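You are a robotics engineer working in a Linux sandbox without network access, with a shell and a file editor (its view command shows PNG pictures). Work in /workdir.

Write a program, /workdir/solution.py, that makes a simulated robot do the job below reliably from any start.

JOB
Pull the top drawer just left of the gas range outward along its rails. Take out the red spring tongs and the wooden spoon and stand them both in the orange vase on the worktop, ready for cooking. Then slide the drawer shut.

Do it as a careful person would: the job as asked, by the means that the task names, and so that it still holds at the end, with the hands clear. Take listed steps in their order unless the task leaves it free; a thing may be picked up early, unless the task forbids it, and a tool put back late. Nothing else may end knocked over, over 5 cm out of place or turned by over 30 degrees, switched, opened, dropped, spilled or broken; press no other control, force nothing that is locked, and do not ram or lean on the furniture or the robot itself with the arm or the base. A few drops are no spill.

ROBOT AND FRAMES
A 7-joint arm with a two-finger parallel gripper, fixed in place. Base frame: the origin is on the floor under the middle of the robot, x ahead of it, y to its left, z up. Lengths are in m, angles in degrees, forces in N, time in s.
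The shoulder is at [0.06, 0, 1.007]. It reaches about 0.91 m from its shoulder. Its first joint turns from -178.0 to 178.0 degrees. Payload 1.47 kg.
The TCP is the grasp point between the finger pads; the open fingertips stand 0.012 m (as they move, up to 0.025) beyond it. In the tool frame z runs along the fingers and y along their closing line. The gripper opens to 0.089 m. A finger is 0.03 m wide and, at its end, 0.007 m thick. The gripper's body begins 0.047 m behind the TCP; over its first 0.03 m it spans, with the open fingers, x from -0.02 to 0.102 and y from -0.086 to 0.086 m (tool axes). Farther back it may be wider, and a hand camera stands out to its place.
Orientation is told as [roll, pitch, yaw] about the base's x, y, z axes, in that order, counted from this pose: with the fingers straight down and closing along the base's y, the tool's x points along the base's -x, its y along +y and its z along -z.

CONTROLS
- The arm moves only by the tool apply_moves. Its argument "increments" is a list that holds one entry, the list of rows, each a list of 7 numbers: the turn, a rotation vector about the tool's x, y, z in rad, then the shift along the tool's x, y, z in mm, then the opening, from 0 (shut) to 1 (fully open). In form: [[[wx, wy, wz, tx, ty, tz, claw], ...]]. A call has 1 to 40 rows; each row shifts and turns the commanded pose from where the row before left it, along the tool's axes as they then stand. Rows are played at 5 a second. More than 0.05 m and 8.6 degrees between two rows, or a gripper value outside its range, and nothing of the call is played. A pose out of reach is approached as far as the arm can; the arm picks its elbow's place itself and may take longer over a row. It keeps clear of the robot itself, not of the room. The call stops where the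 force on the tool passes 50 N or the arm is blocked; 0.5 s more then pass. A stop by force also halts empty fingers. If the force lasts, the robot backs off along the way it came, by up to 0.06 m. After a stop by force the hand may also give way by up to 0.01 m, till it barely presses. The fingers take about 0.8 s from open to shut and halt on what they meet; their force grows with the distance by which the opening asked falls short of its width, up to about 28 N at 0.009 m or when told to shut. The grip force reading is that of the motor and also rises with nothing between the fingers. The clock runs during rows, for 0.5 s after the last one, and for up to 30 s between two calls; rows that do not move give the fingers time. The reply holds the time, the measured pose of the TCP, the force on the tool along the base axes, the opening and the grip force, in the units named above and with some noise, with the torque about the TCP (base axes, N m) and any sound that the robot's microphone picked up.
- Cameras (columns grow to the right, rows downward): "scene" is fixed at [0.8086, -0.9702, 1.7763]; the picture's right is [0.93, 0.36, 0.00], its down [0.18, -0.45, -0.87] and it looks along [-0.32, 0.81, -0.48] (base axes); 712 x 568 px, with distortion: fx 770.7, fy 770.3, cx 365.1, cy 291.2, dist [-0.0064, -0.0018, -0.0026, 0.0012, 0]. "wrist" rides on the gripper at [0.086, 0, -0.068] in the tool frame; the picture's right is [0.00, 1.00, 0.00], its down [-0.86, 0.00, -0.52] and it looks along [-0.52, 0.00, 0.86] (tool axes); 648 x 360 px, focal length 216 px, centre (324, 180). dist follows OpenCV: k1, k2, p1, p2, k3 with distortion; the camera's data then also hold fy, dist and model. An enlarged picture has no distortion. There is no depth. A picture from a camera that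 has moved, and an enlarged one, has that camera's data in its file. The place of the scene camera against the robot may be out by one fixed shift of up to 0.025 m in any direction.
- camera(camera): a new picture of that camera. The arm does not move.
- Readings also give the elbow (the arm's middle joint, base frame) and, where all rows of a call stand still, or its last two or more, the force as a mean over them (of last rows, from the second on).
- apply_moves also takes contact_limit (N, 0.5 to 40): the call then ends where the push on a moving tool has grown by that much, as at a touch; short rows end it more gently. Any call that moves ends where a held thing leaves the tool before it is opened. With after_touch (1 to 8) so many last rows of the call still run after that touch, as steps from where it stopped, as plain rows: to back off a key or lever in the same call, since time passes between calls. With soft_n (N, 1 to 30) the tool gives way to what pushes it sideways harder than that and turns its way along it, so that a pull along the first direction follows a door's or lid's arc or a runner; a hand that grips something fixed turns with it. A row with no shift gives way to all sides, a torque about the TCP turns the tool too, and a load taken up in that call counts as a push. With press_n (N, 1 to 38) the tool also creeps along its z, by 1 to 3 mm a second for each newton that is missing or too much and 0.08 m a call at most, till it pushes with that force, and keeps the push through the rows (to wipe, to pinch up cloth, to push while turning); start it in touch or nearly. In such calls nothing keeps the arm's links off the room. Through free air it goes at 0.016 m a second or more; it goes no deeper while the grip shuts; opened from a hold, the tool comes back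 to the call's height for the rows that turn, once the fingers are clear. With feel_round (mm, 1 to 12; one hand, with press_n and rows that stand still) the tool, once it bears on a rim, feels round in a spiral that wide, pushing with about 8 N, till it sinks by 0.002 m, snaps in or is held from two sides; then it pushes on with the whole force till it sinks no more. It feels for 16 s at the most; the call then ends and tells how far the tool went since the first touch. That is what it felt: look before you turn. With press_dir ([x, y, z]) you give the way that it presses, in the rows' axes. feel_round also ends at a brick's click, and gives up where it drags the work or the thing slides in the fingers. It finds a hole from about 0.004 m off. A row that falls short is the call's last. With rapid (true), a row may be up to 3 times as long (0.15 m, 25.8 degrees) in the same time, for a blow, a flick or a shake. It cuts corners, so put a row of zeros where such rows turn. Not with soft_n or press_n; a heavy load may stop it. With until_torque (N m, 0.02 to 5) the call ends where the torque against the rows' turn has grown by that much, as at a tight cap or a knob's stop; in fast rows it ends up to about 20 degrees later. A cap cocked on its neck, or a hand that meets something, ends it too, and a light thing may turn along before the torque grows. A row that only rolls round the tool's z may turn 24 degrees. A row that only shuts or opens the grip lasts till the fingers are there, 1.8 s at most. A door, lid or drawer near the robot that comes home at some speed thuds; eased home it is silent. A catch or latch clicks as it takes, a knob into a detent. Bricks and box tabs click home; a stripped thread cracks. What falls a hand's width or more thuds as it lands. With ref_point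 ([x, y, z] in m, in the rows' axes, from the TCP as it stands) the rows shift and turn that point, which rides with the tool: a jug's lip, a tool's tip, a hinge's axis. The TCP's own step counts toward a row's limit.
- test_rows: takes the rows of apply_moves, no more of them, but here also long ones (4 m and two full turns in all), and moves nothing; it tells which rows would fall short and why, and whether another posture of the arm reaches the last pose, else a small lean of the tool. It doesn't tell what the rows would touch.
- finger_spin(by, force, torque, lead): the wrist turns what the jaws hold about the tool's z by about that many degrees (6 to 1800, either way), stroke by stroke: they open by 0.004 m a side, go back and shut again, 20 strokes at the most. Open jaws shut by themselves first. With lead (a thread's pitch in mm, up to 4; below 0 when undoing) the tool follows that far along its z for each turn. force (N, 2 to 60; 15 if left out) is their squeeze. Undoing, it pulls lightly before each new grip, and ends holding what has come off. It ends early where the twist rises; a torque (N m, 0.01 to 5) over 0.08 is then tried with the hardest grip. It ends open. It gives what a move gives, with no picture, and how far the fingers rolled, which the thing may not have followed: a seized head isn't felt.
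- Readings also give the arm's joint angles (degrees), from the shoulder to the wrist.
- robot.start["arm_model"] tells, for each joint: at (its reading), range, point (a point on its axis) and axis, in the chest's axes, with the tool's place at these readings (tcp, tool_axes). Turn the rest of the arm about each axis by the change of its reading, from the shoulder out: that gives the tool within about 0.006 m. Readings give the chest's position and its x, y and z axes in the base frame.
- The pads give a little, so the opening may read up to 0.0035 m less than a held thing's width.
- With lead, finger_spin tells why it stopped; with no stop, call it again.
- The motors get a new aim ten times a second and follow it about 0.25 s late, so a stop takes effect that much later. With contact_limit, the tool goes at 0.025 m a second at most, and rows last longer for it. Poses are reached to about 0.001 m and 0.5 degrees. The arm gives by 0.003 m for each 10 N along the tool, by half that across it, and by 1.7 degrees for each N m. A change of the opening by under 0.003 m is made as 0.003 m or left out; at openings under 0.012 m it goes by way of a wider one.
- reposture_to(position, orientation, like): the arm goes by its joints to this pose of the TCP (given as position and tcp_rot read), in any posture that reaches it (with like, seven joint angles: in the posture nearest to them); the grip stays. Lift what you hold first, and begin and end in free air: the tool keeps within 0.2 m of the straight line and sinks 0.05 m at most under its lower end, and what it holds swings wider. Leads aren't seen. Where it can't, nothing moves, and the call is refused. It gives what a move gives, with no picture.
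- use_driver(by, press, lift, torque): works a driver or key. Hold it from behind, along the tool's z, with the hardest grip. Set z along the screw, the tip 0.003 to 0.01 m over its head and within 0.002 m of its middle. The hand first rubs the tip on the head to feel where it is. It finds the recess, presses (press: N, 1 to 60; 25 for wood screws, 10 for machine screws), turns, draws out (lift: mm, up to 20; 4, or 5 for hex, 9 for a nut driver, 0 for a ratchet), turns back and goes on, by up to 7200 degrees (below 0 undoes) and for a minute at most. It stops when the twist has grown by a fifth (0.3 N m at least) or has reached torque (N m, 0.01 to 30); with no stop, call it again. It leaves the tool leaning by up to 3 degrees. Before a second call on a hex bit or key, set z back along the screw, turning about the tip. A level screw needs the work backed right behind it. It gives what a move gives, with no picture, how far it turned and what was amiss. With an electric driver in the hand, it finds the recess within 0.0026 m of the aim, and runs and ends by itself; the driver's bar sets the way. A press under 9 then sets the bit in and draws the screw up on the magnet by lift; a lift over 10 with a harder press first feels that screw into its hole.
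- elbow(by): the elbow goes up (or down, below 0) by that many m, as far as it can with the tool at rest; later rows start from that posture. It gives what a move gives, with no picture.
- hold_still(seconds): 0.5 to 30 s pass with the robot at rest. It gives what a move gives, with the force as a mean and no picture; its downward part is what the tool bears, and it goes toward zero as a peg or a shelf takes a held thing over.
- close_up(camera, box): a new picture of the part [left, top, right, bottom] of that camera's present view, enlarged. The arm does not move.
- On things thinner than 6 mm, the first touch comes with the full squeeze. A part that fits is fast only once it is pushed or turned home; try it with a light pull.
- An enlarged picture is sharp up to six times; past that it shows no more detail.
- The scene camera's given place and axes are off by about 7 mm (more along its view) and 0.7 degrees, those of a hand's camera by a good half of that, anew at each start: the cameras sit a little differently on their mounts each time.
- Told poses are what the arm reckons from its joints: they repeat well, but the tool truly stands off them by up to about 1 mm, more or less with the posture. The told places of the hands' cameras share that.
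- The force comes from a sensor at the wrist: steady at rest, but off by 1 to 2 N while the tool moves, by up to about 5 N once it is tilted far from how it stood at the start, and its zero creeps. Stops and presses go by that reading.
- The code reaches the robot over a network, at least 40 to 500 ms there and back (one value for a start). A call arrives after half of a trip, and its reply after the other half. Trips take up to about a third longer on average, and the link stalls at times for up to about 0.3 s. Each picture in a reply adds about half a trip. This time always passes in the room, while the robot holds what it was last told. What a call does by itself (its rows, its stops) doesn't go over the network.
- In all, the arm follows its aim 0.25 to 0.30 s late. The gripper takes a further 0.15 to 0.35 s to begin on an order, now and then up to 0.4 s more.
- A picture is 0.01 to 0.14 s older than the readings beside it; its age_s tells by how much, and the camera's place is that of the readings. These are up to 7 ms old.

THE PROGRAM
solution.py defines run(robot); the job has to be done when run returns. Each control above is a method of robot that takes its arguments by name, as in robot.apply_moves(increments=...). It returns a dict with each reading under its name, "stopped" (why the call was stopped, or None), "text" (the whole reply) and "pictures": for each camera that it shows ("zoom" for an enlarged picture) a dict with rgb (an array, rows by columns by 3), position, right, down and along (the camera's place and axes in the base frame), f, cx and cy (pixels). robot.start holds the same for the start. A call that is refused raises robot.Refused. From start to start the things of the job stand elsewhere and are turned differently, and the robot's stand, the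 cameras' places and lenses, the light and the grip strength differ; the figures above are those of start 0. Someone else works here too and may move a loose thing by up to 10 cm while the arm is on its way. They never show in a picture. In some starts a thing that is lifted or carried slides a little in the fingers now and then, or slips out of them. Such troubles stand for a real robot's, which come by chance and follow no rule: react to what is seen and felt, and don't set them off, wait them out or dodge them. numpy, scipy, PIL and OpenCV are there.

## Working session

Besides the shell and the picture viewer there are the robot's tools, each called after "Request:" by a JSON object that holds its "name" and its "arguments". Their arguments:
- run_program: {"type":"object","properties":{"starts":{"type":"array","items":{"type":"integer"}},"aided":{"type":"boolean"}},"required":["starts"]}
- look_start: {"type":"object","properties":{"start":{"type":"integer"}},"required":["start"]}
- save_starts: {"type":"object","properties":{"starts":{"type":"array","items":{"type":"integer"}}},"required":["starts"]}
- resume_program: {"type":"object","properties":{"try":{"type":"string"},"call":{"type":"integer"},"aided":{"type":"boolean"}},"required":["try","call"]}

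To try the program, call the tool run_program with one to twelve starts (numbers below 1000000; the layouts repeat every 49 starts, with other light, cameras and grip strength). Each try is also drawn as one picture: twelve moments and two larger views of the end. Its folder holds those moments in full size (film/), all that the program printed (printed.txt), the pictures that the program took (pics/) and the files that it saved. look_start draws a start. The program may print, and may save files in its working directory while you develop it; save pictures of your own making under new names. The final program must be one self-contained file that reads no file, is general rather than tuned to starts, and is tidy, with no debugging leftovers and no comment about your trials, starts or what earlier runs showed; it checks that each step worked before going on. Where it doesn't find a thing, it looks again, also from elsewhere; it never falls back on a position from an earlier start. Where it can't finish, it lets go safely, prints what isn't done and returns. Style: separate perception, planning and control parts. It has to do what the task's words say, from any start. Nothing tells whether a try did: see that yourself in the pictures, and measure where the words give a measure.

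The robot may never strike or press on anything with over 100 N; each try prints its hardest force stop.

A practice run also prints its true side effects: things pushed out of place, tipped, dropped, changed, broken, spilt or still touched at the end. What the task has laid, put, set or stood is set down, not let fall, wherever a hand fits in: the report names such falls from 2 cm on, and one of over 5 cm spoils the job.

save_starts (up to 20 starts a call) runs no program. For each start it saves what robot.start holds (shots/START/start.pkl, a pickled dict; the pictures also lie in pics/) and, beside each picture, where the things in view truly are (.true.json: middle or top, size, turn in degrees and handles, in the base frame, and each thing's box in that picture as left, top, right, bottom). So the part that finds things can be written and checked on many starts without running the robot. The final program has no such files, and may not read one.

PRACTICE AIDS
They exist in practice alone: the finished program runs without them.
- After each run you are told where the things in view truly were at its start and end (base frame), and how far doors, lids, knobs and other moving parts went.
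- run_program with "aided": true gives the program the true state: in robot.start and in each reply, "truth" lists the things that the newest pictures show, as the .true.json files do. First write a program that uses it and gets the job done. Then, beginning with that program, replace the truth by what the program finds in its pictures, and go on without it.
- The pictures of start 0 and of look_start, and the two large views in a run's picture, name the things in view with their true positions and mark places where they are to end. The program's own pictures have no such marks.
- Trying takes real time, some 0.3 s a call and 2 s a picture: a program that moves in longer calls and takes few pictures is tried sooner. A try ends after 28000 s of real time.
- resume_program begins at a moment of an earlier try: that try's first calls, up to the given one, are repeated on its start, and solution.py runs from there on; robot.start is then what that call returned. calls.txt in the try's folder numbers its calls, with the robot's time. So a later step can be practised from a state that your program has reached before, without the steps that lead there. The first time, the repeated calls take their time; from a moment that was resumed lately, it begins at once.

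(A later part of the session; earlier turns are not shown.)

View /tmp/v/held.png

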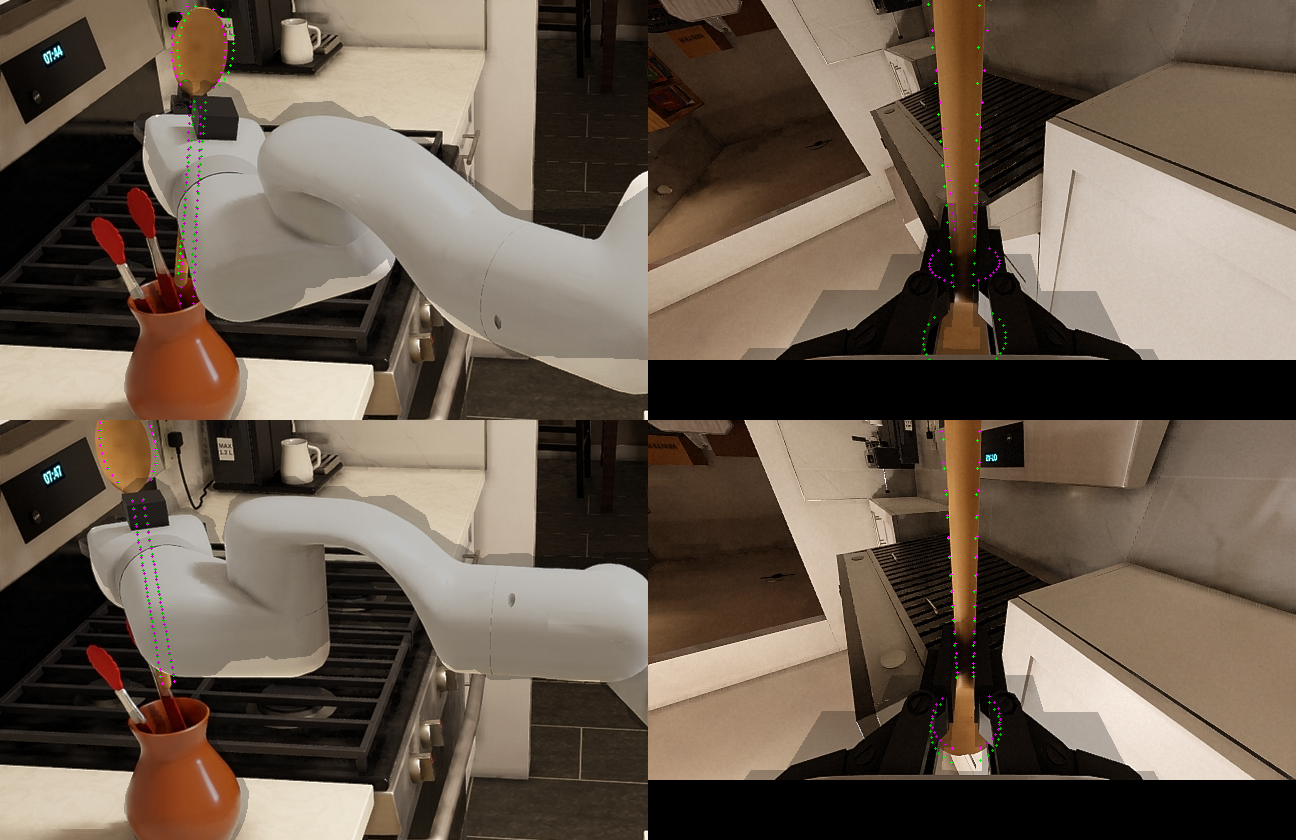

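```bash
cd /workdir; cat build.sh; wc -l src/*.py; ls runs | tail -20
```

```text
#!/bin/bash
# usage: build.sh [dev files...]  -> solution.py
cd /workdir; cat src/*.py "$@" > solution.py; python -c "import ast;ast.parse(open('solution.py').read())"; wc -l solution.py
    17 src/00_head.py
   123 src/10_geometry.py
   301 src/20_models.py
   227 src/30_view.py
   137 src/32_room.py
   299 src/34_things.py
   186 src/40_motion.py
    80 src/42_views.py
    85 src/45_drawer_plans.py
   428 src/47_utensil_plans.py
   120 src/60_control.py
   463 src/70_job.py
  2466 total
015_start128
015_start129
015_start131
015_start133
015_start135
015_start139
015_start141
016_start112
017_start81
017_start85
017_start86
017_start87
017_start88
017_start89
017_start90
017_start91
017_start92
017_start95
017_start96
017_start97
```

```bash
cd /workdir; cat src/70_job.py
```

```text
# ======================================================================
# Control: the job
# ======================================================================

class Job:
    """The steps of the job, each with its checks and its way of recovering."""

    def __init__(self, robot):
        self.hand = Hand(robot)
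        self.cameras = Cameras(robot, self.hand)
        self.home = self.hand.q
        self.kitchen = self.motion = None

    # ------------------------------------------------------------------ moving about

    def insist(self, went_well, complaint=None):
        if not went_well:
            raise Mishap(complaint or self.hand.stopped)

    def go_to(self, posture):
        way = self.motion.route(self.hand.q, posture, hand_shape(self.hand.width))
        self.insist(way, "there is no clear way")
        self.insist(self.hand.swing(way))

    def rest_of(self, way):
        """The poses of a way that are still ahead of the tool."""
        nearest = int(np.argmin([np.linalg.norm(pose.p - self.hand.pose.p) for pose in way]))
        return way[min(nearest + 1, len(way) - 1):]

    def finish_way(self, way):
        """Goes on to the end of a way, whatever stopped the hand before."""
        return any(self.hand.glide(self.rest_of(way), step=0.02) for _ in range(2))

    def tour(self, lookouts):
        """Takes the hand camera to each of the lookouts that it can reach, pausing there."""
        for eyes, points in lookouts:
            eyes, points = self.kitchen.frame.to_base(eyes), self.kitchen.frame.to_base(points)
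            way = plan_view(self.motion, self.hand.q, eyes, points, self.hand.width, not self.cameras.calibrated)
            if way and self.hand.swing(way):
                yield

    def withdraw(self):
        """Takes the hand back to where it started, clear of everything."""
        try:
            self.go_to(self.home)
        except Mishap as mishap:
            print("The arm stays where it is:", mishap)

    # ------------------------------------------------------------------ finding things

    def survey(self):
        """Finds the furniture and the vase: roughly from afar, then exactly from over the worktop's corner."""
        for angle in np.radians([0, -35, 35]):
            if angle:
                self.hand.swing([self.hand.q, self.home + angle * np.eye(7)[0]])
            views = [self.cameras.scene(), self.cameras.wrist()]
            vase = next((vase for vase in map(find_vase, views) if vase is not None), None)
            if vase is not None:
                self.kitchen = Kitchen(find_kitchen(views, vase)[0], vase, doubt=0.05)
                self.motion = Motion(self.hand.arm, self.kitchen, views[0].camera.p)
                if self.measure_kitchen():
                    return self.align_scene_camera(views[0])
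                self.withdraw()
        raise Trouble("the worktop with the vase was not found")

    def align_scene_camera(self, earlier):
        """Measures the scene camera's offset by the vase; an earlier, freer view counts if the vase has stayed put."""
        (offset, match), (old_offset, old_match) = (scene_camera_offset(view, self.kitchen.vase)
                                                    for view in (self.cameras.scene(), earlier))
        stayed = match < 0.5 or np.linalg.norm(offset - old_offset) < 0.012
        self.cameras.scene_offset = old_offset if stayed and old_match > match else offset

    def measure_kitchen(self):
        """Measures the places of the furniture and of the vase; False if either did not show."""
        kitchen, vases, edges_seen = self.kitchen, [], False
        self.hand.set_width(FULL_OPENING)
        for _ in self.tour(lookout for lookout in finger_lookouts() if not self.cameras.calibrated):
            self.cameras.wrist()
        for _ in self.tour(corner_lookouts(kitchen)):
            rough = not self.cameras.calibrated
            view = self.cameras.wrist()
            vase, match = fit_vase(view, kitchen.vase, 0.1)
            if match > 0.5:
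                vases = [other for other in vases if not rough and np.linalg.norm(other - vase) < 0.012] + [vase]
                kitchen.vase = np.mean(vases, 0)
            view.cover_vase(kitchen.vase)
            place, clarity = fit_kitchen(view, kitchen.place, 0.06)
            if clarity.min() > 0.4:
                kitchen.move_to(place)
                kitchen.doubt, edges_seen = 0.0, True
                if len(vases) > 1 and kitchen.frame.to_local(view.camera.p)[0] > 0.025:
                    break
        return bool(vases) and edges_seen

    def track_vase(self, view):
        """Follows the vase in a picture; tells how far it has moved, or None if it does not show."""
        vase, match = fit_vase(view, self.kitchen.vase, 0.01)
        if match < 0.5:
            vase, match = fit_vase(view, self.kitchen.vase, 0.12)
        if match < 0.5:
            return None
        moved = np.linalg.norm(vase - self.kitchen.vase)
        if moved > (0.004 if match > 0.85 else 0.015):
            self.kitchen.move_vase(vase)
        return moved

    def look_over(self, support, wanted):
        """Notes what lies in the drawer or on the worktop, looking from more places while something is missing."""
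        kitchen = self.kitchen
        before = {name: thing for name, thing in kitchen.lying.items() if thing.support == support}
        elsewhere = (set(kitchen.lying) - set(before) - {wanted.name}) | set(kitchen.standing)
        if support == "floor":
            kinds, lookouts = (TONGS, SPOON, TURNER), drawer_lookouts(kitchen)
        else:
            kinds, lookouts = (TONGS, SPOON), worktop_lookouts(kitchen, before.get(wanted.name))
        kinds = [kind for kind in kinds if kind.name not in elsewhere]
        needed = {kind.name for kind in kinds if support == "floor" or kind is wanted}
        views, found = [], {}
        for _ in self.tour(lookouts):
            views.append(self.cameras.wrist())
            if support == "floor":
                kitchen.pull = measure_pull(views[-1], kitchen, 0.03) or kitchen.pull
            views[-1].cover_kitchen(kitchen)
            found = find_each(kinds, views, lambda views, kind: find_lying(views, kind, kitchen, support))
            if needed <= set(found) or (wanted.name in found and len(views) > 1):
                break
        if wanted.name in before:
            del kitchen.lying[wanted.name]
        kitchen.lying.update(found)
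        return found.get(wanted.name)

    def find(self, kind):
        """The utensil as it lies now, or None if it stands in the vase; looked for first where it was last."""
        self.track_vase(self.cameras.scene(self.kitchen.vase))
        self.hand.set_width(FULL_OPENING)
        last = self.kitchen.lying.get(kind.name)
        for support in ("worktop", "floor") if last and last.support == "worktop" else ("floor", "worktop"):
            thing = self.look_over(support, kind)
            if thing:
                return thing
        if not self.check_vase(kind):
            raise Trouble(f"the {kind.name} cannot be found")
        return None

    def check_vase(self, wanted):
        """Notes how the utensils stand in the vase, and forgets any that is not there; True if the wanted one is."""
        kitchen, found = self.kitchen, {}
        kinds = [kind for kind in (TONGS, SPOON) if kind.name in kitchen.standing or kind is wanted]
        self.hand.set_width(FULL_OPENING)
        views = []
        for _ in self.tour(vase_lookouts(kitchen, self.hand.arm.shoulder)):
            pair = [self.cameras.scene(kitchen.vase), self.cameras.wrist()]
            if self.track_vase(pair[0]) is None:
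                self.track_vase(pair[1])
            for view in pair:
                view.cover_vase(kitchen.vase)
            views += pair
            found = find_each(kinds, views, lambda views, kind: find_standing(views, kind, kitchen.vase))
            if len(found) == len(kinds):
                break
        if views:
            kitchen.standing = found
        return wanted.name in kitchen.standing

    # ------------------------------------------------------------------ the drawer

    def open_drawer(self):
        self.slide_drawer(min(DRAWER_TRAVEL - 0.01, widest_pull(self.kitchen, 0.004)))
        if self.kitchen.pull < 0.08:
            raise Trouble("the drawer would not open")

    def shut_drawer(self):
        self.slide_drawer(0.0)
        if self.kitchen.pull > 0:
            raise Trouble("the drawer would not shut")

    def slide_drawer(self, goal):
        """Slides the drawer to the goal by its handle, or by its front board where the handle is out of reach."""
        failed = []
        for _ in range(7):
            if abs(self.kitchen.pull - goal) <= (0.015 if goal else 0):
                return
            plan = next_slide(self.motion, self.hand.q, goal, failed)
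            try:
                self.insist(plan, "no grip is within reach")
                self.slide_once(plan)
            except Mishap as mishap:
                print("The drawer:", mishap)
                failed = failed + [plan.grip.R] if plan else []
                self.find_drawer()

    def find_drawer(self):
        """Measures anew where the drawer's front stands."""
        kitchen = self.kitchen
        if kitchen.pull < 0.01:
            self.measure_kitchen()
            return
        for _ in self.tour(drawer_lookouts(kitchen)):
            pull = measure_pull(self.cameras.wrist(), kitchen, 0.1)
            if pull:
                kitchen.pull = pull
                return

    def slide_once(self, plan):
        kitchen, hand = self.kitchen, self.hand
        hand.set_width(plan.opening)
        self.go_to(plan.posture)
        try:
            self.insist(hand.glide([plan.grip.backed(0.03)], step=0.02) and hand.glide([plan.grip], contact_limit=8))
            hand.set_width(0)
            self.insist(0.007 < hand.width < plan.opening - 0.012, "it is not between the fingers")
            start, gripped = kitchen.pull, hand.pose
            lag = 0.004 * np.sign(plan.goal - start)
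            slid = hand.glide([gripped.shifted((start - (plan.goal or 0.02) - lag) * kitchen.u)], step=0.016)
            home = slid and plan.goal == 0 and self.press_home()
            kitchen.pull = max(start + (gripped.p - hand.pose.p) @ kitchen.u - lag, 0.001)
            if home and kitchen.pull < 0.015:
                kitchen.pull = 0.0
        finally:
            hand.set_width(plan.opening)
            hand.glide([hand.pose.backed(0.07)])

    def press_home(self):
        """Eases the drawer in till it stops; True once a harder push takes it no farther."""
        hand = self.hand
        for attempt, force in enumerate((10, 16, 24, 32)):
            before = hand.pose.p
            stopped = not hand.shift(0.035 * self.kitchen.u, step=0.004, contact_limit=force)
            if attempt and stopped and (hand.pose.p - before) @ self.kitchen.u < 0.003:
                return True
        return False

    # ------------------------------------------------------------------ the utensils

    def bring_to_vase(self, kind):
        """Moves the utensil, by as many grips as that takes, till it is seen standing in the vase."""
        planner, unplanned = UtensilPlanner(self.motion, kind), 0
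        for _ in range(12):
            thing = self.find(kind)
            if not thing:
                return
            move = planner.next_move(self.hand.q, thing)
            if not move:
                unplanned += 1
                if unplanned == 3:
                    raise Trouble(f"no grip on the {kind.name} is within reach")
                if unplanned == 1:
                    planner.widen()
                continue
            try:
                self.carry_out(thing, move)
            except Mishap as mishap:
                print(f"The {kind.name}: {mishap}")
                planner.shun(move.grip)
                if self.hand.holding:
                    self.set_aside(thing, move.grip)
            if kind.name in self.kitchen.standing:
                return
        raise Trouble(f"the {kind.name} would not go into the vase")

    def carry_out(self, thing, move):
        self.take(thing, move)
        if not move.carry:
            return self.drag(move)
        self.lift(thing, move)
        if move.laid:
            return self.lay(move)
        self.stand(thing.kind, move)
        self.insist(self.check_vase(thing.kind), "it does not stand in the vase")

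    def take(self, thing, move):
        """Goes down to the utensil till the fingertips touch what it lies on, and closes the jaws."""
        hand, grip, way = self.hand, move.grip, move.pick.way_in
        hand.set_width(grip.opening)
        self.go_to(move.pick.first)
        self.insist(self.motion.can_follow(hand.q, way + move.pick.way_out, hand_shape(grip.opening)),
                    "the arm cannot follow the way")
        self.aim(thing, grip)
        above = sum(pose.p[2] > way[-1].p[2] + 0.03 for pose in way)
        try:
            self.insist(hand.glide(way[:above], contact_limit=10))
            aside = self.aim(thing, grip)
            down = [pose.shifted(aside) for pose in way[above - 1:]]
            hand.glide([*down, down[-1].shifted(-0.005 * UP)], contact_limit=3)
            self.insist(hand.pose.p[2] < down[-1].p[2] + 0.005, "the fingers met something on their way down")
            hand.shift(0.0006 * UP)
            hand.set_width(0)
            self.check_hold(grip)
        except Mishap:
            hand.set_width(grip.opening)
            self.finish_way(way[::-1])
            raise
        del self.kitchen.lying[thing.kind.name]

    def aim(self, thing, grip):
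        """Checks that the utensil still lies where it was seen, and tells the shift that centres the jaws on it."""
        view, tongs = self.cameras.wrist(), self.kitchen.lying.get(TONGS.name)
        view.cover_kitchen(self.kitchen)
        if tongs and thing.kind is not TONGS:
            view.cover_tongs(tongs.pose)
        place = np.array([np.clip(grip.tool.p[0], 0, thing.kind.length), 0, 0])
        sighting = fit_lying(Matcher(thing.kind, [view]), thing, 0.008, place[0])
        if sighting.shown < 16:
            return np.zeros(3)
        along, across, _ = thing.pose.to_local(sighting.pose.to_base(place)) - place
        turned = np.linalg.norm(turn_between(thing.pose.R, sighting.pose.R))
        self.insist(sighting.sure and abs(along) < 0.018 and abs(across) < 0.008 and turned < 0.07,
                    "it does not lie where it was seen")
        aside = across * thing.pose.R[:, 1]
        return aside if grip_gap(self.motion, Thing(thing.kind, thing.pose.shifted(aside)), grip) > 0.002 else aside / 3

    def check_hold(self, grip):
        self.insist(0.4 * grip.width < self.hand.width < 1.3 * grip.width + 0.004, "it is not between the fingers")

    def let_go(self, grip, laid, way_out):
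        self.hand.set_width(grip.opening)
        self.finish_way(way_out)
        self.kitchen.lying[laid.kind.name] = laid

    def drag(self, move):
        self.hand.glide([pose.shifted(0.002 * UP) for pose in move.pick.way_out[1:]], contact_limit=8)
        self.let_go(move.grip, move.laid, move.pick.way_out + move.put.way_out)

    def lift(self, thing, move):
        """Lifts the utensil into free air; if it is caught on the way, puts it back."""
        hand, way = self.hand, move.pick.way_out
        if hand.glide(way[1:], contact_limit=10):
            return self.check_hold(move.grip)
        reason = hand.stopped
        hand.rest(0.5)
        if hand.holding:
            hand.glide(self.rest_of(way[::-1]), contact_limit=6)
            self.let_go(move.grip, thing, move.pick.way_in[::-1])
        else:
            self.finish_way(way)
        raise Mishap(reason)

    def carry(self, move):
        self.insist(self.hand.swing([self.hand.q, *move.carry[1:]]))
        self.insist(self.hand.holding, "it is not between the fingers")

    def lay(self, move):
        hand, way = self.hand, move.put.way_in
        self.carry(move)
        self.insist(self.motion.can_follow(hand.q, way, hand_shape(move.grip.width)), "the arm cannot follow the way")
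        if hand.glide(way[:-2], step=0.02):
            hand.glide([*way[-2:], way[-1].shifted(-0.008 * UP)], contact_limit=5)
        if hand.holding and hand.pose.p[2] > way[-1].p[2] + 0.015:
            self.finish_way(way[::-1])
            raise Mishap("something is in the way of laying it down")
        self.let_go(move.grip, move.laid, move.put.way_out)

    def held_now(self, kind, grip, scene):
        """The grip with the utensil's pose in it as the cameras show that."""
        tool, views = self.hand.pose, [scene, self.cameras.wrist()]
        for view in views:
            view.cover_kitchen(self.kitchen)
        sighting = fit_held(views, kind, tool, grip.held)
        if not sighting.sure:
            return grip
        held = tool.inverse().carry(sighting.pose)
        return grip._replace(held=held, tool=held.inverse())

    def set_aside(self, thing, grip):
        """Lays a utensil that is still in the hand on the worktop or, failing that, on whatever is under it."""
        for _ in range(3):
            seen = self.held_now(thing.kind, grip, self.cameras.scene(self.kitchen.vase))
            move = next(filter(None, (lay_held(self.motion, self.hand.q, thing, option) for option in (seen, grip))), None)
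            try:
                self.insist(move, "there is no place to lay it")
                return self.lay(move)
            except Mishap as mishap:
                print(f"The {thing.kind.name}: {mishap}")
                if not self.hand.holding:
                    return
        self.hand.shift(-0.5 * UP, contact_limit=4)
        self.hand.set_width(grip.opening)
        self.hand.glide([self.hand.pose.backed(0.08)], contact_limit=8)

    def stand(self, kind, move):
        """Stands the held utensil in the vase, planning anew after each try that does not reach its floor."""
        gripped, self.kitchen.snags = move.grip, np.zeros((0, 4))
        for attempt in range(6):
            grip, done = self.try_to_stand(kind, move, gripped, 0.016 if attempt < 3 else 0.035)
            if done:
                return
            move = stand_held(self.motion, self.hand.q, kind, grip)
            self.insist(move, "it cannot be stood in the vase as it is held")
        raise Mishap("it does not reach the vase's floor")

    def lower(self, way, axis):
        """Lowers the held utensil along the way till it bears on something, giving way to pushes from the side."""
        hand, free = self.hand, self.hand.torque
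        ahead = [*way, way[-1].shifted(-0.015 * axis)]
        for _ in range(4):
            hand.glide(ahead, contact_limit=3)
            self.insist(hand.holding, "it is not between the fingers")
            push = np.cross(UP, hand.torque - free)
            if hand.pose.p[2] < way[-1].p[2] + 0.012 or np.linalg.norm(push) < 0.06:
                return
            aside = 0.004 * unit(push)
            ahead = [pose.shifted(aside) for pose in ahead if pose.p[2] < hand.pose.p[2] - 0.003]
            hand.shift(aside + 0.003 * UP)

    def try_to_stand(self, kind, move, gripped, tolerance):
        """One try at the vase; tells the grip as it was last seen, and whether the utensil was left standing."""
        hand, kitchen, grip, planned_vase = self.hand, self.kitchen, move.grip, self.kitchen.vase
        self.carry(move)
        way = move.put.way_in
        moved = self.track_vase(self.cameras.scene(kitchen.vase))
        if (moved or 0) > 0.015 or not self.motion.can_follow(hand.q, way, hand_shape(grip.width)):
            return grip, False
        for _ in range(3):
            self.insist(hand.glide(self.rest_of(way[:HOVER_STEP + 1]), step=0.02))
            scene = self.cameras.scene(kitchen.vase)
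            self.track_vase(scene)
            grip = self.held_now(kind, gripped, scene)
            way = [tool.carry(move.grip.held).shifted(kitchen.vase - planned_vase).carry(grip.held.inverse())
                   for tool in move.put.way_in]
            if not (self.motion.path_gap(way, hand_shape(grip.width)) > 0
                    and self.motion.can_follow(hand.q, way[HOVER_STEP:], hand_shape(grip.width))):
                return grip, False
            if np.linalg.norm(way[HOVER_STEP].to_base(grip.held.p) - hand.pose.to_base(grip.held.p)) < 0.01:
                break
        self.lower(way[HOVER_STEP:], way[-1].carry(grip.held).R[:, 0])
        grip = self.held_now(kind, gripped, self.cameras.scene(kitchen.vase))
        standing = hand.pose.carry(grip.held)
        passing = standing.p + standing.R[:, 0] * (VASE_NECK_Z - standing.p[2]) / standing.R[2, 0]
        if standing.p[2] < VASE_FLOOR_Z + tolerance and np.linalg.norm((passing - kitchen.vase)[:2]) < 0.033:
            hand.set_width(grip.opening)
            kitchen.standing[kind.name] = Thing(kind, standing)
            away = move.put.way_out
            self.finish_way([hand.pose.shifted(pose.p - away[0].p) for pose in away])
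            return grip, True
        kitchen.snags = np.vstack([kitchen.snags, [*standing.p, 0.008]])
        self.insist(self.finish_way(way[::-1]))
        return grip, False


def run(robot):
    job, undone = Job(robot), {}

    def attempt(what, step, *arguments):
        try:
            step(*arguments)
            undone.pop(what, None)
        except Trouble as trouble:
            undone[what] = f"{what} ({trouble})"
        return what not in undone

    if attempt("the whole job", job.survey):
        if attempt("opening the drawer and standing the utensils in the vase", job.open_drawer):
            for kind in 2 * (TONGS, SPOON):
                if kind.name not in job.kitchen.standing:
                    attempt(f"standing the {kind.name} in the vase", job.bring_to_vase, kind)
            for kind in (TONGS, SPOON):
                what = f"standing the {kind.name} in the vase"
                if kind.name not in job.kitchen.standing:
                    undone.setdefault(what, what)
        attempt("shutting the drawer", job.shut_drawer)
        job.withdraw()
    print("Not done: " + "; ".join(undone.values()) if undone
          else "Done: the tongs and the spoon stand in the vase, and the drawer is shut.")
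```

```bash
cd /workdir; cat src/47_utensil_plans.py
```

```text
# ======================================================================
# Planning: the utensils
# ======================================================================

FINGERTIP_GAP = 0.001
PLAIN_COST = 7.0
HOVER_STEP = 3


class Grip(NamedTuple):
    """The tool's pose in a lying utensil's frame, and the utensil's pose in the tool's frame once it is held."""
    tool: Pose
    held: Pose
    opening: float
    width: float
    firm: bool
    cost: float

    def loaded_shape(self, kind):
        return np.vstack([hand_shape(self.width), self.held.place(kind.shape)])


class Move(NamedTuple):
    """Taking a utensil up and putting it down.

    With no place to be laid, it is stood in the vase; with no way to carry it, it is dragged.
    """
    grip: Grip
    pick: Visit
    carry: list
    put: Visit
    laid: Thing


def holds(kind, place):
    """Where the jaws can close at this place along a utensil: offset, angle, opening, width, firmness and cost.

    The pads lie flat on one arm of the tongs, but meet both arms together only with their edges.
    """
    if kind is SPOON:
        return [(0.0, 0.0, 0.026, 0.012, True, 0.0)] if place < 0.21 else []
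    spread = tongs_spread(place)
    both = [(0.0, 0.0, 2 * spread + 0.024, 0.018, False, 2.0)]
    single = [(side * spread, side * TONGS_SPLAY, min(0.006 + spread, 0.024), 0.005, True, 1200 * max(0.016 - spread, 0))
              for side in (-1, 1)]
    return both * (spread < 0.016) + single * (spread > 0.014)


def utensil_grips(kind, places, tilts=(0, 10, 20, 30, 42), rolls=(0, 12, 24)):
    """Grips from above: tilted along the utensil, rolled about it, and with the camera on either side."""
    tilts, rolls = (np.radians(np.union1d(angles, np.negative(angles))) for angles in (tilts, rolls))
    grips = []
    for place, tilt, side, roll in product(map(float, places), tilts, (-1, 1), rolls):
        upright = tool_axes([-np.sin(tilt), 0, -np.cos(tilt)], [side, 0, 0])
        for offset, angle, opening, width, firm, cost in holds(kind, place):
            square, axes = turn(angle * UP) @ upright, turn(angle * UP) @ turn([roll, 0, 0]) @ upright
            corners = np.array([(x, y * (span / 2 + 0.007), fingertip_reach(span))
                                for x in (-0.015, 0.015) for y in (-1, 1) for span in (opening, width)]) @ axes.T
            depth = max(FINGERTIP_GAP - kind.rest - corners[:, 2].min(), 0.003) / -axes[2, 2]
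            bite = (fingertip_reach(width) - depth) * np.cos(tilt) + 0.015 * abs(np.sin(tilt))
            if bite > 0.003:
                contact, lever = np.array([place, offset, 0]), abs(place - kind.balance)
                cost += (0.06 * tilt ** 2 / kind.rest + 4 * abs(roll) + 5 * lever + 30 * max(lever - 0.08, 0)
                         + 300 * max(0.006 - bite, 0))
                grips.append(Grip(Pose(contact - depth * axes[:, 2], axes),
                                  Pose(contact - depth * square[:, 2], square).inverse(), opening, width, firm, cost))
    return sorted(grips, key=lambda grip: grip.cost)


def way_up(motion, thing, tool, shape, loaded):
    """A clear way from a grip on a lying utensil into free air, with its cost, or None.

    The tool rises a little, may then draw forward or aside and raise the near end, and climbs out.
    """
    kitchen = motion.kitchen
    ends = thing.ends
    far_end = ends[np.argmax(ends @ kitchen.u)]
    inward = -np.sign(kitchen.frame.to_local(tool.p)[1]) * kitchen.v
    choices = np.array(list(product((0.035, 0.016), (0, 0.03, 0.06, 0.09, 0.12, 0.16), (0, 0.025),
                                    np.radians((0, 18, 36) if loaded else (0,)), (0, 0.45, 1.0))))
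    plainness = choices @ [-10, 3, 8, 1.0, 0.3] + 0.35
    rising, drawing, climbing = (np.clip((np.arange(13) - first) / count, 0, 1)[:, None]
                                 for first, count in ((0, 2), (2, 4), (6, 6)))
    top = WORKTOP_Z + (0.06 if loaded else 0.0)
    ignore = (thing.kind.name, thing.support)
    start_gap = min(motion.path_gap([tool], shape, ignore=ignore), 0.008)
    best = None
    for batch in np.array_split(np.argsort(plainness), len(choices) // 12):
        if best and best[1] < plainness[batch[0]]:
            break
        rise, forward, aside, pitch, slant = choices[batch].T[..., None, None]
        turns = turn((drawing * pitch * kitchen.v).reshape(-1, 3)).reshape(len(batch), -1, 3, 3)
        climb = np.maximum(top - thing.level - rise, 0.06) * (1 if loaded else 0.7)
        p = (far_end + turns @ (tool.p - far_end) + rising * rise * UP
             + drawing * (aside * inward - forward * kitchen.u) + climbing * climb * (UP - slant * kitchen.u))
        R = turns @ tool.R
        gaps = motion.hand_gaps(p.reshape(-1, 3), R.reshape(-1, 3, 3), shape, ignore=ignore).reshape(len(batch), -1)
        needs = np.minimum(start_gap - 0.002 + 0.0015 * np.maximum(np.arange(13) - 3, 0), 0.007)
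        needs[-1] = 0.02
        costs = plainness[batch] + 80 * np.maximum(0.02 - gaps[:, 4:].min(1), 0) + 1e3 * (gaps < needs).any(1)
        k = int(np.argmin(costs))
        if costs[k] < (best[1] if best else 1e3):
            best = [Pose(*pose) for pose in zip(p[k], R[k])], costs[k]
    return best


def grip_gap(motion, thing, grip):
    """Clearance of the open hand at a grip, or a negative number if it cannot get there."""
    kitchen, tool = motion.kitchen, thing.pose.carry(grip.tool)
    if not motion.arm.may_reach(tool):
        return -1.0
    shape = hand_shape(grip.opening)
    points = tool.to_base(shape[:, :3])
    lowest = (points[:, 2] - shape[:, 3]).min() - thing.level
    own = (sphere_gaps(points, thing.spheres[:, :3], thing.spheres[:, 3]) - shape[:, 3]).min()
    if lowest < -0.002 or own < 0.001 or (points[shape[:, 2] < -0.03, 2] < thing.level + 0.03).any():
        return -1.0
    return (kitchen.gaps(points[None], ignore=(thing.kind.name, thing.support)) - shape[:, 3]).min()


def ground_visits(motion, thing, grip, taking):
    """Ways to take a lying utensil up, or to lay it down, with this grip."""
    gap = grip_gap(motion, thing, grip)
    if gap < 0.003:
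        return []
    tool, empty, loaded = thing.pose.carry(grip.tool), hand_shape(grip.opening), grip.loaded_shape(thing.kind)
    empty_way = way_up(motion, thing, tool, empty, False)
    loaded_way = empty_way and way_up(motion, thing, tool, loaded, True)
    if not loaded_way:
        return []
    cost = 120 * max(0.012 - gap, 0) + empty_way[1] + loaded_way[1]
    if taking:
        return motion.visits([empty_way[0][::-1]], [loaded_way[0]], empty, loaded, [cost], 24)
    return motion.visits([loaded_way[0][::-1]], [empty_way[0]], loaded, empty, [cost], 24)


def standing_ways(facing, slant, rooms):
    """For each room, a utensil's positions and axes from beside the vase's mouth, thin end first, to its floor.

    A room is three points: where the thin end enters the neck, where the utensil passes the neck in the end,
    and where it stands. The utensil enters along the slant.
    """
    entry, neck, foot = np.moveaxis(rooms, 1, 0)[:, :, None]
    hover = (VASE_TOP_Z + 0.025 - VASE_NECK_Z) / slant[2]
    backs, heights, shares = np.array([(0.09, hover, 0), (0.06, hover, 0), (0.03, hover, 0), (0, hover, 0), (0, 0.025, 0),
                                       (0, -0.01, 0), (0, 0, 0.3), (0, 0, 0.55), (0, 0, 0.8), (0, 0, 1)]).T[..., None]
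    through = entry + shares ** 2 * (neck - entry)
    axis = unit(slant + np.minimum(1.6 * shares, 1) * (unit(through - foot) - slant))
    back = unit(axis * (axis @ facing)[..., None] - facing)
    reach = heights - shares * np.linalg.norm(through - foot, axis=-1, keepdims=True)
    return through + reach * axis - backs * facing, np.stack([axis, np.cross(back, axis), back], -1)


def crowding(kitchen, p, R):
    """A cost for how close the spoon and the fingers on it come to the tongs and to snags along ways p[way, step]."""
    tongs = kitchen.standing.get(TONGS.name)
    others = np.vstack([kitchen.snags] + ([tongs.pose.place(tongs_shape(1.5))] if tongs else []))
    if len(others) == 0:
        return 0.0
    p, R = (np.concatenate([part, (part[:, 1:] + part[:, :-1]) / 2], 1).astype(np.float32) for part in (p, R))
    local = (others[:, :3].astype(np.float32) - p[..., None, :]) @ R
    along, out, radii = local[..., 0], np.hypot(local[..., 1], local[..., 2]), others[:, 3] + 0.006
    foot, shaft = ((np.hypot(along - np.clip(along, 0.006, end), out) - radii).min((1, 2)) for end in (0.02, 0.22))
    hand = hand_shape(0.026)
    upper = np.vstack([SPOON.shape[SPOON.shape[:, 0] > 0.22],
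                       Pose(np.array([0.195, 0, 0.019]), FINGERS_DOWN).place(hand[hand[:, 2] > -0.03])])
    top = (sphere_gaps(local[:, :, ::3], upper[:, :3], upper[:, 3]) - others[::3, 3]).min((1, 2))
    return 250 * np.maximum(0.009 - foot, 0) + 300 * np.maximum(0.008 - shaft, 0) + 120 * np.maximum(0.008 - top, 0)


def rooms_in_vase(kitchen, kind, facing, slant):
    """The best rooms, each with its cost, for a utensil to lean toward the hand, away from it or to either side."""
    neck, floor = (np.array([*kitchen.vase[:2], z]) for z in (VASE_NECK_Z, VASE_FLOOR_Z))
    if kind is TONGS:
        return [(np.array([neck, neck + 0.003 * facing, floor - 0.015 * facing]), 0.0)]

    def ring(radius, count):
        return [radius * turn(angle * UP) @ facing for angle in np.arange(count) * 2 * np.pi / count]

    offsets = np.array([(share * aside, aside, foot) for share, aside, foot
                        in product((0, 0.7), [0 * UP, *ring(0.008, 8), *ring(0.016, 12)], ring(0.026, 12))])
    rooms = offsets + [neck, neck, floor]
    p, R = standing_ways(facing, slant, rooms)
    costs = 25 * np.linalg.norm(offsets[:, 0], axis=1) + crowding(kitchen, p[:, 2:], R[:, 2:])
    lean = (offsets[:, 1] - offsets[:, 2]) @ np.column_stack([facing, np.cross(UP, facing)])
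    quarters = np.round(np.arctan2(lean[:, 1], lean[:, 0]) / (np.pi / 2)) % 4
    best = [np.argmin(np.where(quarters == quarter, costs, np.inf)) for quarter in range(4)]
    return [(rooms[k], costs[k]) for k in best]


def vase_rooms(motion, kind):
    """Ways into the vase: the direction in which the hand faces it, the utensil's poses and the cost."""
    outward = unit((motion.kitchen.vase - motion.arm.shoulder) * [1, 1, 0])
    ways = []
    for swing, lean in product(np.radians(np.arange(-100, 101, 20)), (0.0, 0.25, 0.5)):
        facing, slant = turn(swing * UP) @ outward, unit(UP - lean * unit(outward + motion.kitchen.u))
        for room, cost in rooms_in_vase(motion.kitchen, kind, facing, slant):
            p, R = standing_ways(facing, slant, room[None])
            ways.append((facing, [Pose(*pose) for pose in zip(p[0], R[0])], cost + 0.3 * swing ** 2 + 1.5 * lean))
    least = min(cost for _, _, cost in ways)
    return [(facing, poses, cost - least) for facing, poses, cost in ways]


def vase_visits(motion, kind, grip, rooms):
    """Ways to stand a held utensil in the vase, beside what stands there already and in the scene camera's sight."""
    kitchen = motion.kitchen
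    hand, opened, loaded = hand_shape(grip.width), hand_shape(grip.opening), grip.loaded_shape(kind)
    tool, standing = grip.held.inverse(), tuple(kitchen.standing)
    options = []
    for facing, poses, cost in rooms:
        way = [pose.carry(tool) for pose in poses]
        clear = way[-1].shifted(0.035 * poses[-1].R[:, 2])
        away = [way[-1]] + [clear.shifted(rise * UP - back * facing)
                            for back, rise in ((0, 0), (0.03, 0), (0.055, 0), (0.08, 0.02))]
        gap = min(motion.path_gap(way, hand, ignore=standing), motion.path_gap(away, opened, ignore=standing),
                  motion.path_gap(way, loaded, ignore=("vase", "worktop", *standing)) - 0.01,
                  motion.path_gap(way[:HOVER_STEP + 1], loaded, ignore=standing) + 0.002)
        if gap < 0.003:
            continue
        nudge = min(motion.path_gap(way + away[:2], hand), motion.path_gap(way[:HOVER_STEP + 1], loaded))
        if nudge > -0.004:
            options.append((cost + 100 * max(0.012 - min(gap, nudge), 0) + 150 * max(0.003 - nudge, 0), way, away))
    costs, ways_in, ways_out = zip(*sorted(options, key=lambda option: option[0])[:30]) if options else ((), (), ())
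    visits = motion.visits(ways_in, ways_out, loaded, opened, costs, 6) if options else []
    if not visits:
        return []
    watched = kitchen.vase + np.arange(0.03, 0.3, 0.04)[:, None] * UP
    hidden = motion.hidden_share(np.array([visit.postures[HOVER_STEP] for visit in visits]), hand, watched)
    return sorted((visit._replace(cost=visit.cost + 1.5 * share) for visit, share in zip(visits, hidden)),
                  key=lambda visit: visit.cost)


def exposure(motion, way, kind, grip):
    """How far a carried utensil travels where neither the drawer nor the worktop would catch it."""
    kitchen = motion.kitchen
    q = np.concatenate([np.linspace(first, second, 8) for first, second in zip(way, way[1:])])
    p, R = motion.arm.tool_at(q)
    u, v, z = kitchen.frame.to_local(p + R @ grip.held.to_base([kind.balance, 0, 0])).T
    caught = (u > 0.1 - kitchen.pull) & (v > -0.16) & (v < np.where(u > 0.03, 0.3, 0.16)) & (z < 1.35)
    return (np.linalg.norm(np.diff([u, v, z]), axis=0) * ~caught[1:]).sum()


def best_move(motion, now, kind, choices, laid=None):
    """The cheapest of (grip, picks, puts) between which a clear way exists, or None."""
    pairs = [(grip.cost + pick.cost + put.cost + 0.6 * np.linalg.norm(pick.last - put.first)
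              + 0.1 * np.linalg.norm(pick.first - now), grip, pick, put)
             for grip, picks, puts in choices for pick in picks[:12] for put in puts[:40]]
    best = None
    for cost, grip, pick, put in sorted(pairs, key=lambda pair: pair[0])[:10]:
        if best and best[0] < cost:
            break
        carry = motion.route(pick.last, put.first, grip.loaded_shape(kind))
        if carry:
            detour = np.linalg.norm(np.diff(carry, axis=0), axis=1).sum() - np.linalg.norm(pick.last - put.first)
            cost += 0.6 * detour + 4 * exposure(motion, carry, kind, grip)
            if not best or cost < best[0]:
                best = cost, Move(grip, pick, carry, put, laid)
    return best


def lying_gap(kitchen, thing):
    spheres = thing.spheres
    return (kitchen.gaps(spheres[None, :, :3], ignore=(thing.kind.name, thing.support)) - spheres[:, 3]).min()


def places_in_front(kitchen, thing):
    """Places at the drawer's front to which a utensil can be dragged along its floor, the freest first."""
    if thing.support != "floor":
        return []
    straight = kitchen.angle + np.pi * (thing.pose.R[:, 0] @ kitchen.u < 0)
    middle = thing.ends.mean(0)
    places = []
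    for short, aside in product((0, 0.03, 0.06, 0.09), (0, -0.015, 0.015, -0.03, 0.03, 0.045)):
        v = kitchen.frame.to_local(middle)[1] + aside
        goal = kitchen.at(TRAY_U + 0.02 + short + thing.kind.length / 2 - kitchen.pull, v, middle[2])
        laid = Thing.lying(thing.kind, goal, straight, thing.level)
        gaps = [lying_gap(kitchen, Thing(thing.kind, pose)) for pose in between(thing.pose, laid.pose, 5)]
        gain = (middle - goal) @ kitchen.u + (abs(v - aside) > 0.11) * (abs(v - aside) - abs(v))
        if gain > 0.028 and min(gaps) > min(lying_gap(kitchen, thing), 0.006) - 0.002:
            places.append((20 * short + 4 * abs(aside) + 12 * max(abs(v) - 0.07, 0)
                           + 40 * max(0.02 - gaps[-1], 0), laid))
    return sorted(places, key=lambda place: place[0])


def drag_move(motion, now, thing, grip, laid):
    """The cost and the move that drag a utensil along the drawer's floor, or None."""
    gap = min(grip_gap(motion, thing, grip), grip_gap(motion, laid, grip))
    if gap < 0.003:
        return None
    shape = hand_shape(grip.opening)
    first, last = thing.pose.carry(grip.tool), laid.pose.carry(grip.tool)
    drag = [first, *between(first, last, 7)]
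    coming, going = way_up(motion, thing, first, shape, False), way_up(motion, laid, last, shape, False)
    if not (coming and going) or motion.path_gap(drag, shape, ignore=(thing.kind.name, "floor")) < 0.003:
        return None
    cost = 120 * max(0.012 - gap, 0) + coming[1] + going[1] + grip.cost
    visits = motion.visits([coming[0][::-1]], [drag + going[0]], shape, shape, [cost], 24)
    if not visits:
        return None
    visit = min(visits, key=lambda visit: visit.cost + 0.1 * np.linalg.norm(visit.first - now))
    return visit.cost, Move(grip, visit._replace(way_out=drag), None, visit._replace(way_out=going[0]), laid)


def places_on_worktop(motion, thing):
    """Free places on the worktop to lay a utensil, the handiest first."""
    kitchen, kind = motion.kitchen, thing.kind
    along = thing.pose.R[:, 0]
    places = []
    for u, v, angle in product((0.05, 0.09, 0.13, 0.19, 0.25), np.arange(-0.15, 0.26, 0.05), np.arange(12) * np.pi / 6):
        laid = Thing.lying(kind, kitchen.at(u, v, 0), kitchen.angle + angle, WORKTOP_Z)
        foot, head = kitchen.frame.to_local(laid.ends)[:, 0]
        gap = lying_gap(kitchen, laid)
        if gap > 0.025 and head > 0.045 and foot > (-0.05 if kind is SPOON else 0.03):
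            reach = np.linalg.norm(laid.ends.mean(0) - motion.arm.shoulder)
            places.append((8 * max(reach - 0.5, 0) + 0.4 * (1 - along @ laid.pose.R[:, 0]) + 25 * max(0.07 - gap, 0)
                           + 15 * max(0.03 - foot, 0), laid))
    return sorted(places, key=lambda place: place[0])


class UtensilPlanner:
    """Plans how one utensil gets into the vase: at once, or after it is laid where it can be gripped better."""

    def __init__(self, motion, kind):
        self.motion, self.kind = motion, kind
        self.standing_grips = utensil_grips(kind, (0.19, 0.20) if kind is SPOON else (0.195, 0.205, 0.25))
        self.moving_grips = utensil_grips(kind, np.arange(0.015, 0.26, 0.02))
        self.rooms, self.stands = [], {}

    def widen(self):
        """Adds the grips that lie between the usual ones."""
        more = utensil_grips(self.kind, np.arange(0.015, 0.26, 0.01), (5, 15, 25, 36, 48), (0, 7, 18, 30))
        self.moving_grips = sorted(self.moving_grips + more, key=lambda grip: grip.cost)

    def _stands(self, grip):
        key = tuple(np.round([*grip.held.p, *grip.held.R[:, 0]], 2))
        if key not in self.stands:
            self.stands[key] = vase_visits(self.motion, self.kind, grip, self.rooms)
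        return self.stands[key]

    def _picks(self, thing, grips):
        """The grips that can take the utensil as it lies, each with its ways to do so."""
        for grip in grips:
            picks = ground_visits(self.motion, thing, grip, True)
            if picks:
                yield grip, picks

    def _standing_choices(self, thing, enough, grips):
        choices = ((grip, picks, self._stands(grip)) for grip, picks in self._picks(thing, grips))
        return list(islice((choice for choice in choices if choice[2]), enough))

    def direct(self, now, thing):
        """The cost and the move that stand the utensil in the vase, or None."""
        return best_move(self.motion, now, self.kind, self._standing_choices(thing, 10, self.standing_grips))

    def _standing_cost(self, laid):
        """Roughly what it costs to stand the utensil in the vase once it lies at this place."""
        plain = [grip for grip in self.standing_grips if abs(grip.tool.R[1, 2]) < 0.1 and grip.cost < 3]
        return min((grip.cost + picks[0].cost + stands[0].cost
                    for grip, picks, stands in self._standing_choices(laid, 2, plain)), default=np.inf)

    def drag(self, now, thing):
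        """The move that drags the utensil toward the drawer's front, with its cost and that of the rest, or None."""
        places = places_in_front(self.motion.kitchen, thing)
        grips = [grip for grip in self.moving_grips if places and grip_gap(self.motion, thing, grip) > 0.003]
        for _, laid in places:
            moves = filter(None, (drag_move(self.motion, now, thing, grip, laid) for grip in grips))
            move = min(islice(moves, 5), key=lambda move: move[0], default=None)
            if move:
                return move[0] + min(self._standing_cost(laid) + 2, PLAIN_COST + 1), move[1]
        return None

    def relay(self, now, thing):
        """The move that lays the utensil on the worktop, with its cost and that of the rest, or None."""
        takes = list(islice(self._picks(thing, [grip for grip in self.moving_grips if grip.firm]), 6))
        if not takes:
            return None
        moves = []
        for cost, laid in places_on_worktop(self.motion, thing):
            if all(grip_gap(self.motion, laid, grip) < 0.003 for grip, _ in takes):
                continue
            cost += self._standing_cost(laid)
            if cost == np.inf:
                continue
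            choices = [(grip, picks, ground_visits(self.motion, laid, grip, False)) for grip, picks in takes]
            move = best_move(self.motion, now, self.kind, choices, laid)
            if move:
                moves.append((move[0] + cost + 2, move[1]))
                if len(moves) == 3:
                    break
        return min(moves, key=lambda move: move[0], default=None)

    def shun(self, grip):
        """Makes a grip that has failed less likely to be chosen again."""
        for grips in (self.standing_grips, self.moving_grips):
            grips[:] = sorted((other._replace(cost=other.cost + 2) if other.tool is grip.tool else other for other in grips),
                              key=lambda other: other.cost)

    def next_move(self, now, thing):
        """The plainest sure move: into the vase, else forward in the drawer, else onto the worktop."""
        self.rooms, self.stands = vase_rooms(self.motion, self.kind), {}
        cost, move = self.direct(now, thing) or (np.inf, None)
        if thing.support == "floor" or not move:
            for plan in (self.drag, self.relay):
                if cost > PLAIN_COST:
                    cost, move = min((cost, move), plan(now, thing) or (cost, move), key=lambda option: option[0])
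        return move


def stand_held(motion, now, kind, grip):
    """The move that stands a utensil in the vase which is in the hand already, or None."""
    stands = vase_visits(motion, kind, grip, vase_rooms(motion, kind))
    move = best_move(motion, now, kind, [(grip, [Visit(now[None], [], [], 0)], stands)])
    return move and move[1]


def lay_held(motion, now, thing, grip):
    """The move that lays a utensil on the worktop which is in the hand already, or None."""
    tips = grip.tool.place(hand_shape(grip.opening))
    rise = max(-thing.kind.rest - (tips[:, 2] - tips[:, 3]).min(), 0)
    for _, place in places_on_worktop(motion, thing)[:60]:
        laid = Thing(thing.kind, place.pose.shifted(rise * UP))
        move = best_move(motion, now, thing.kind,
                         [(grip, [Visit(now[None], [], [], 0)], ground_visits(motion, laid, grip, False))], laid)
        if move:
            return move[1]
    return None
```

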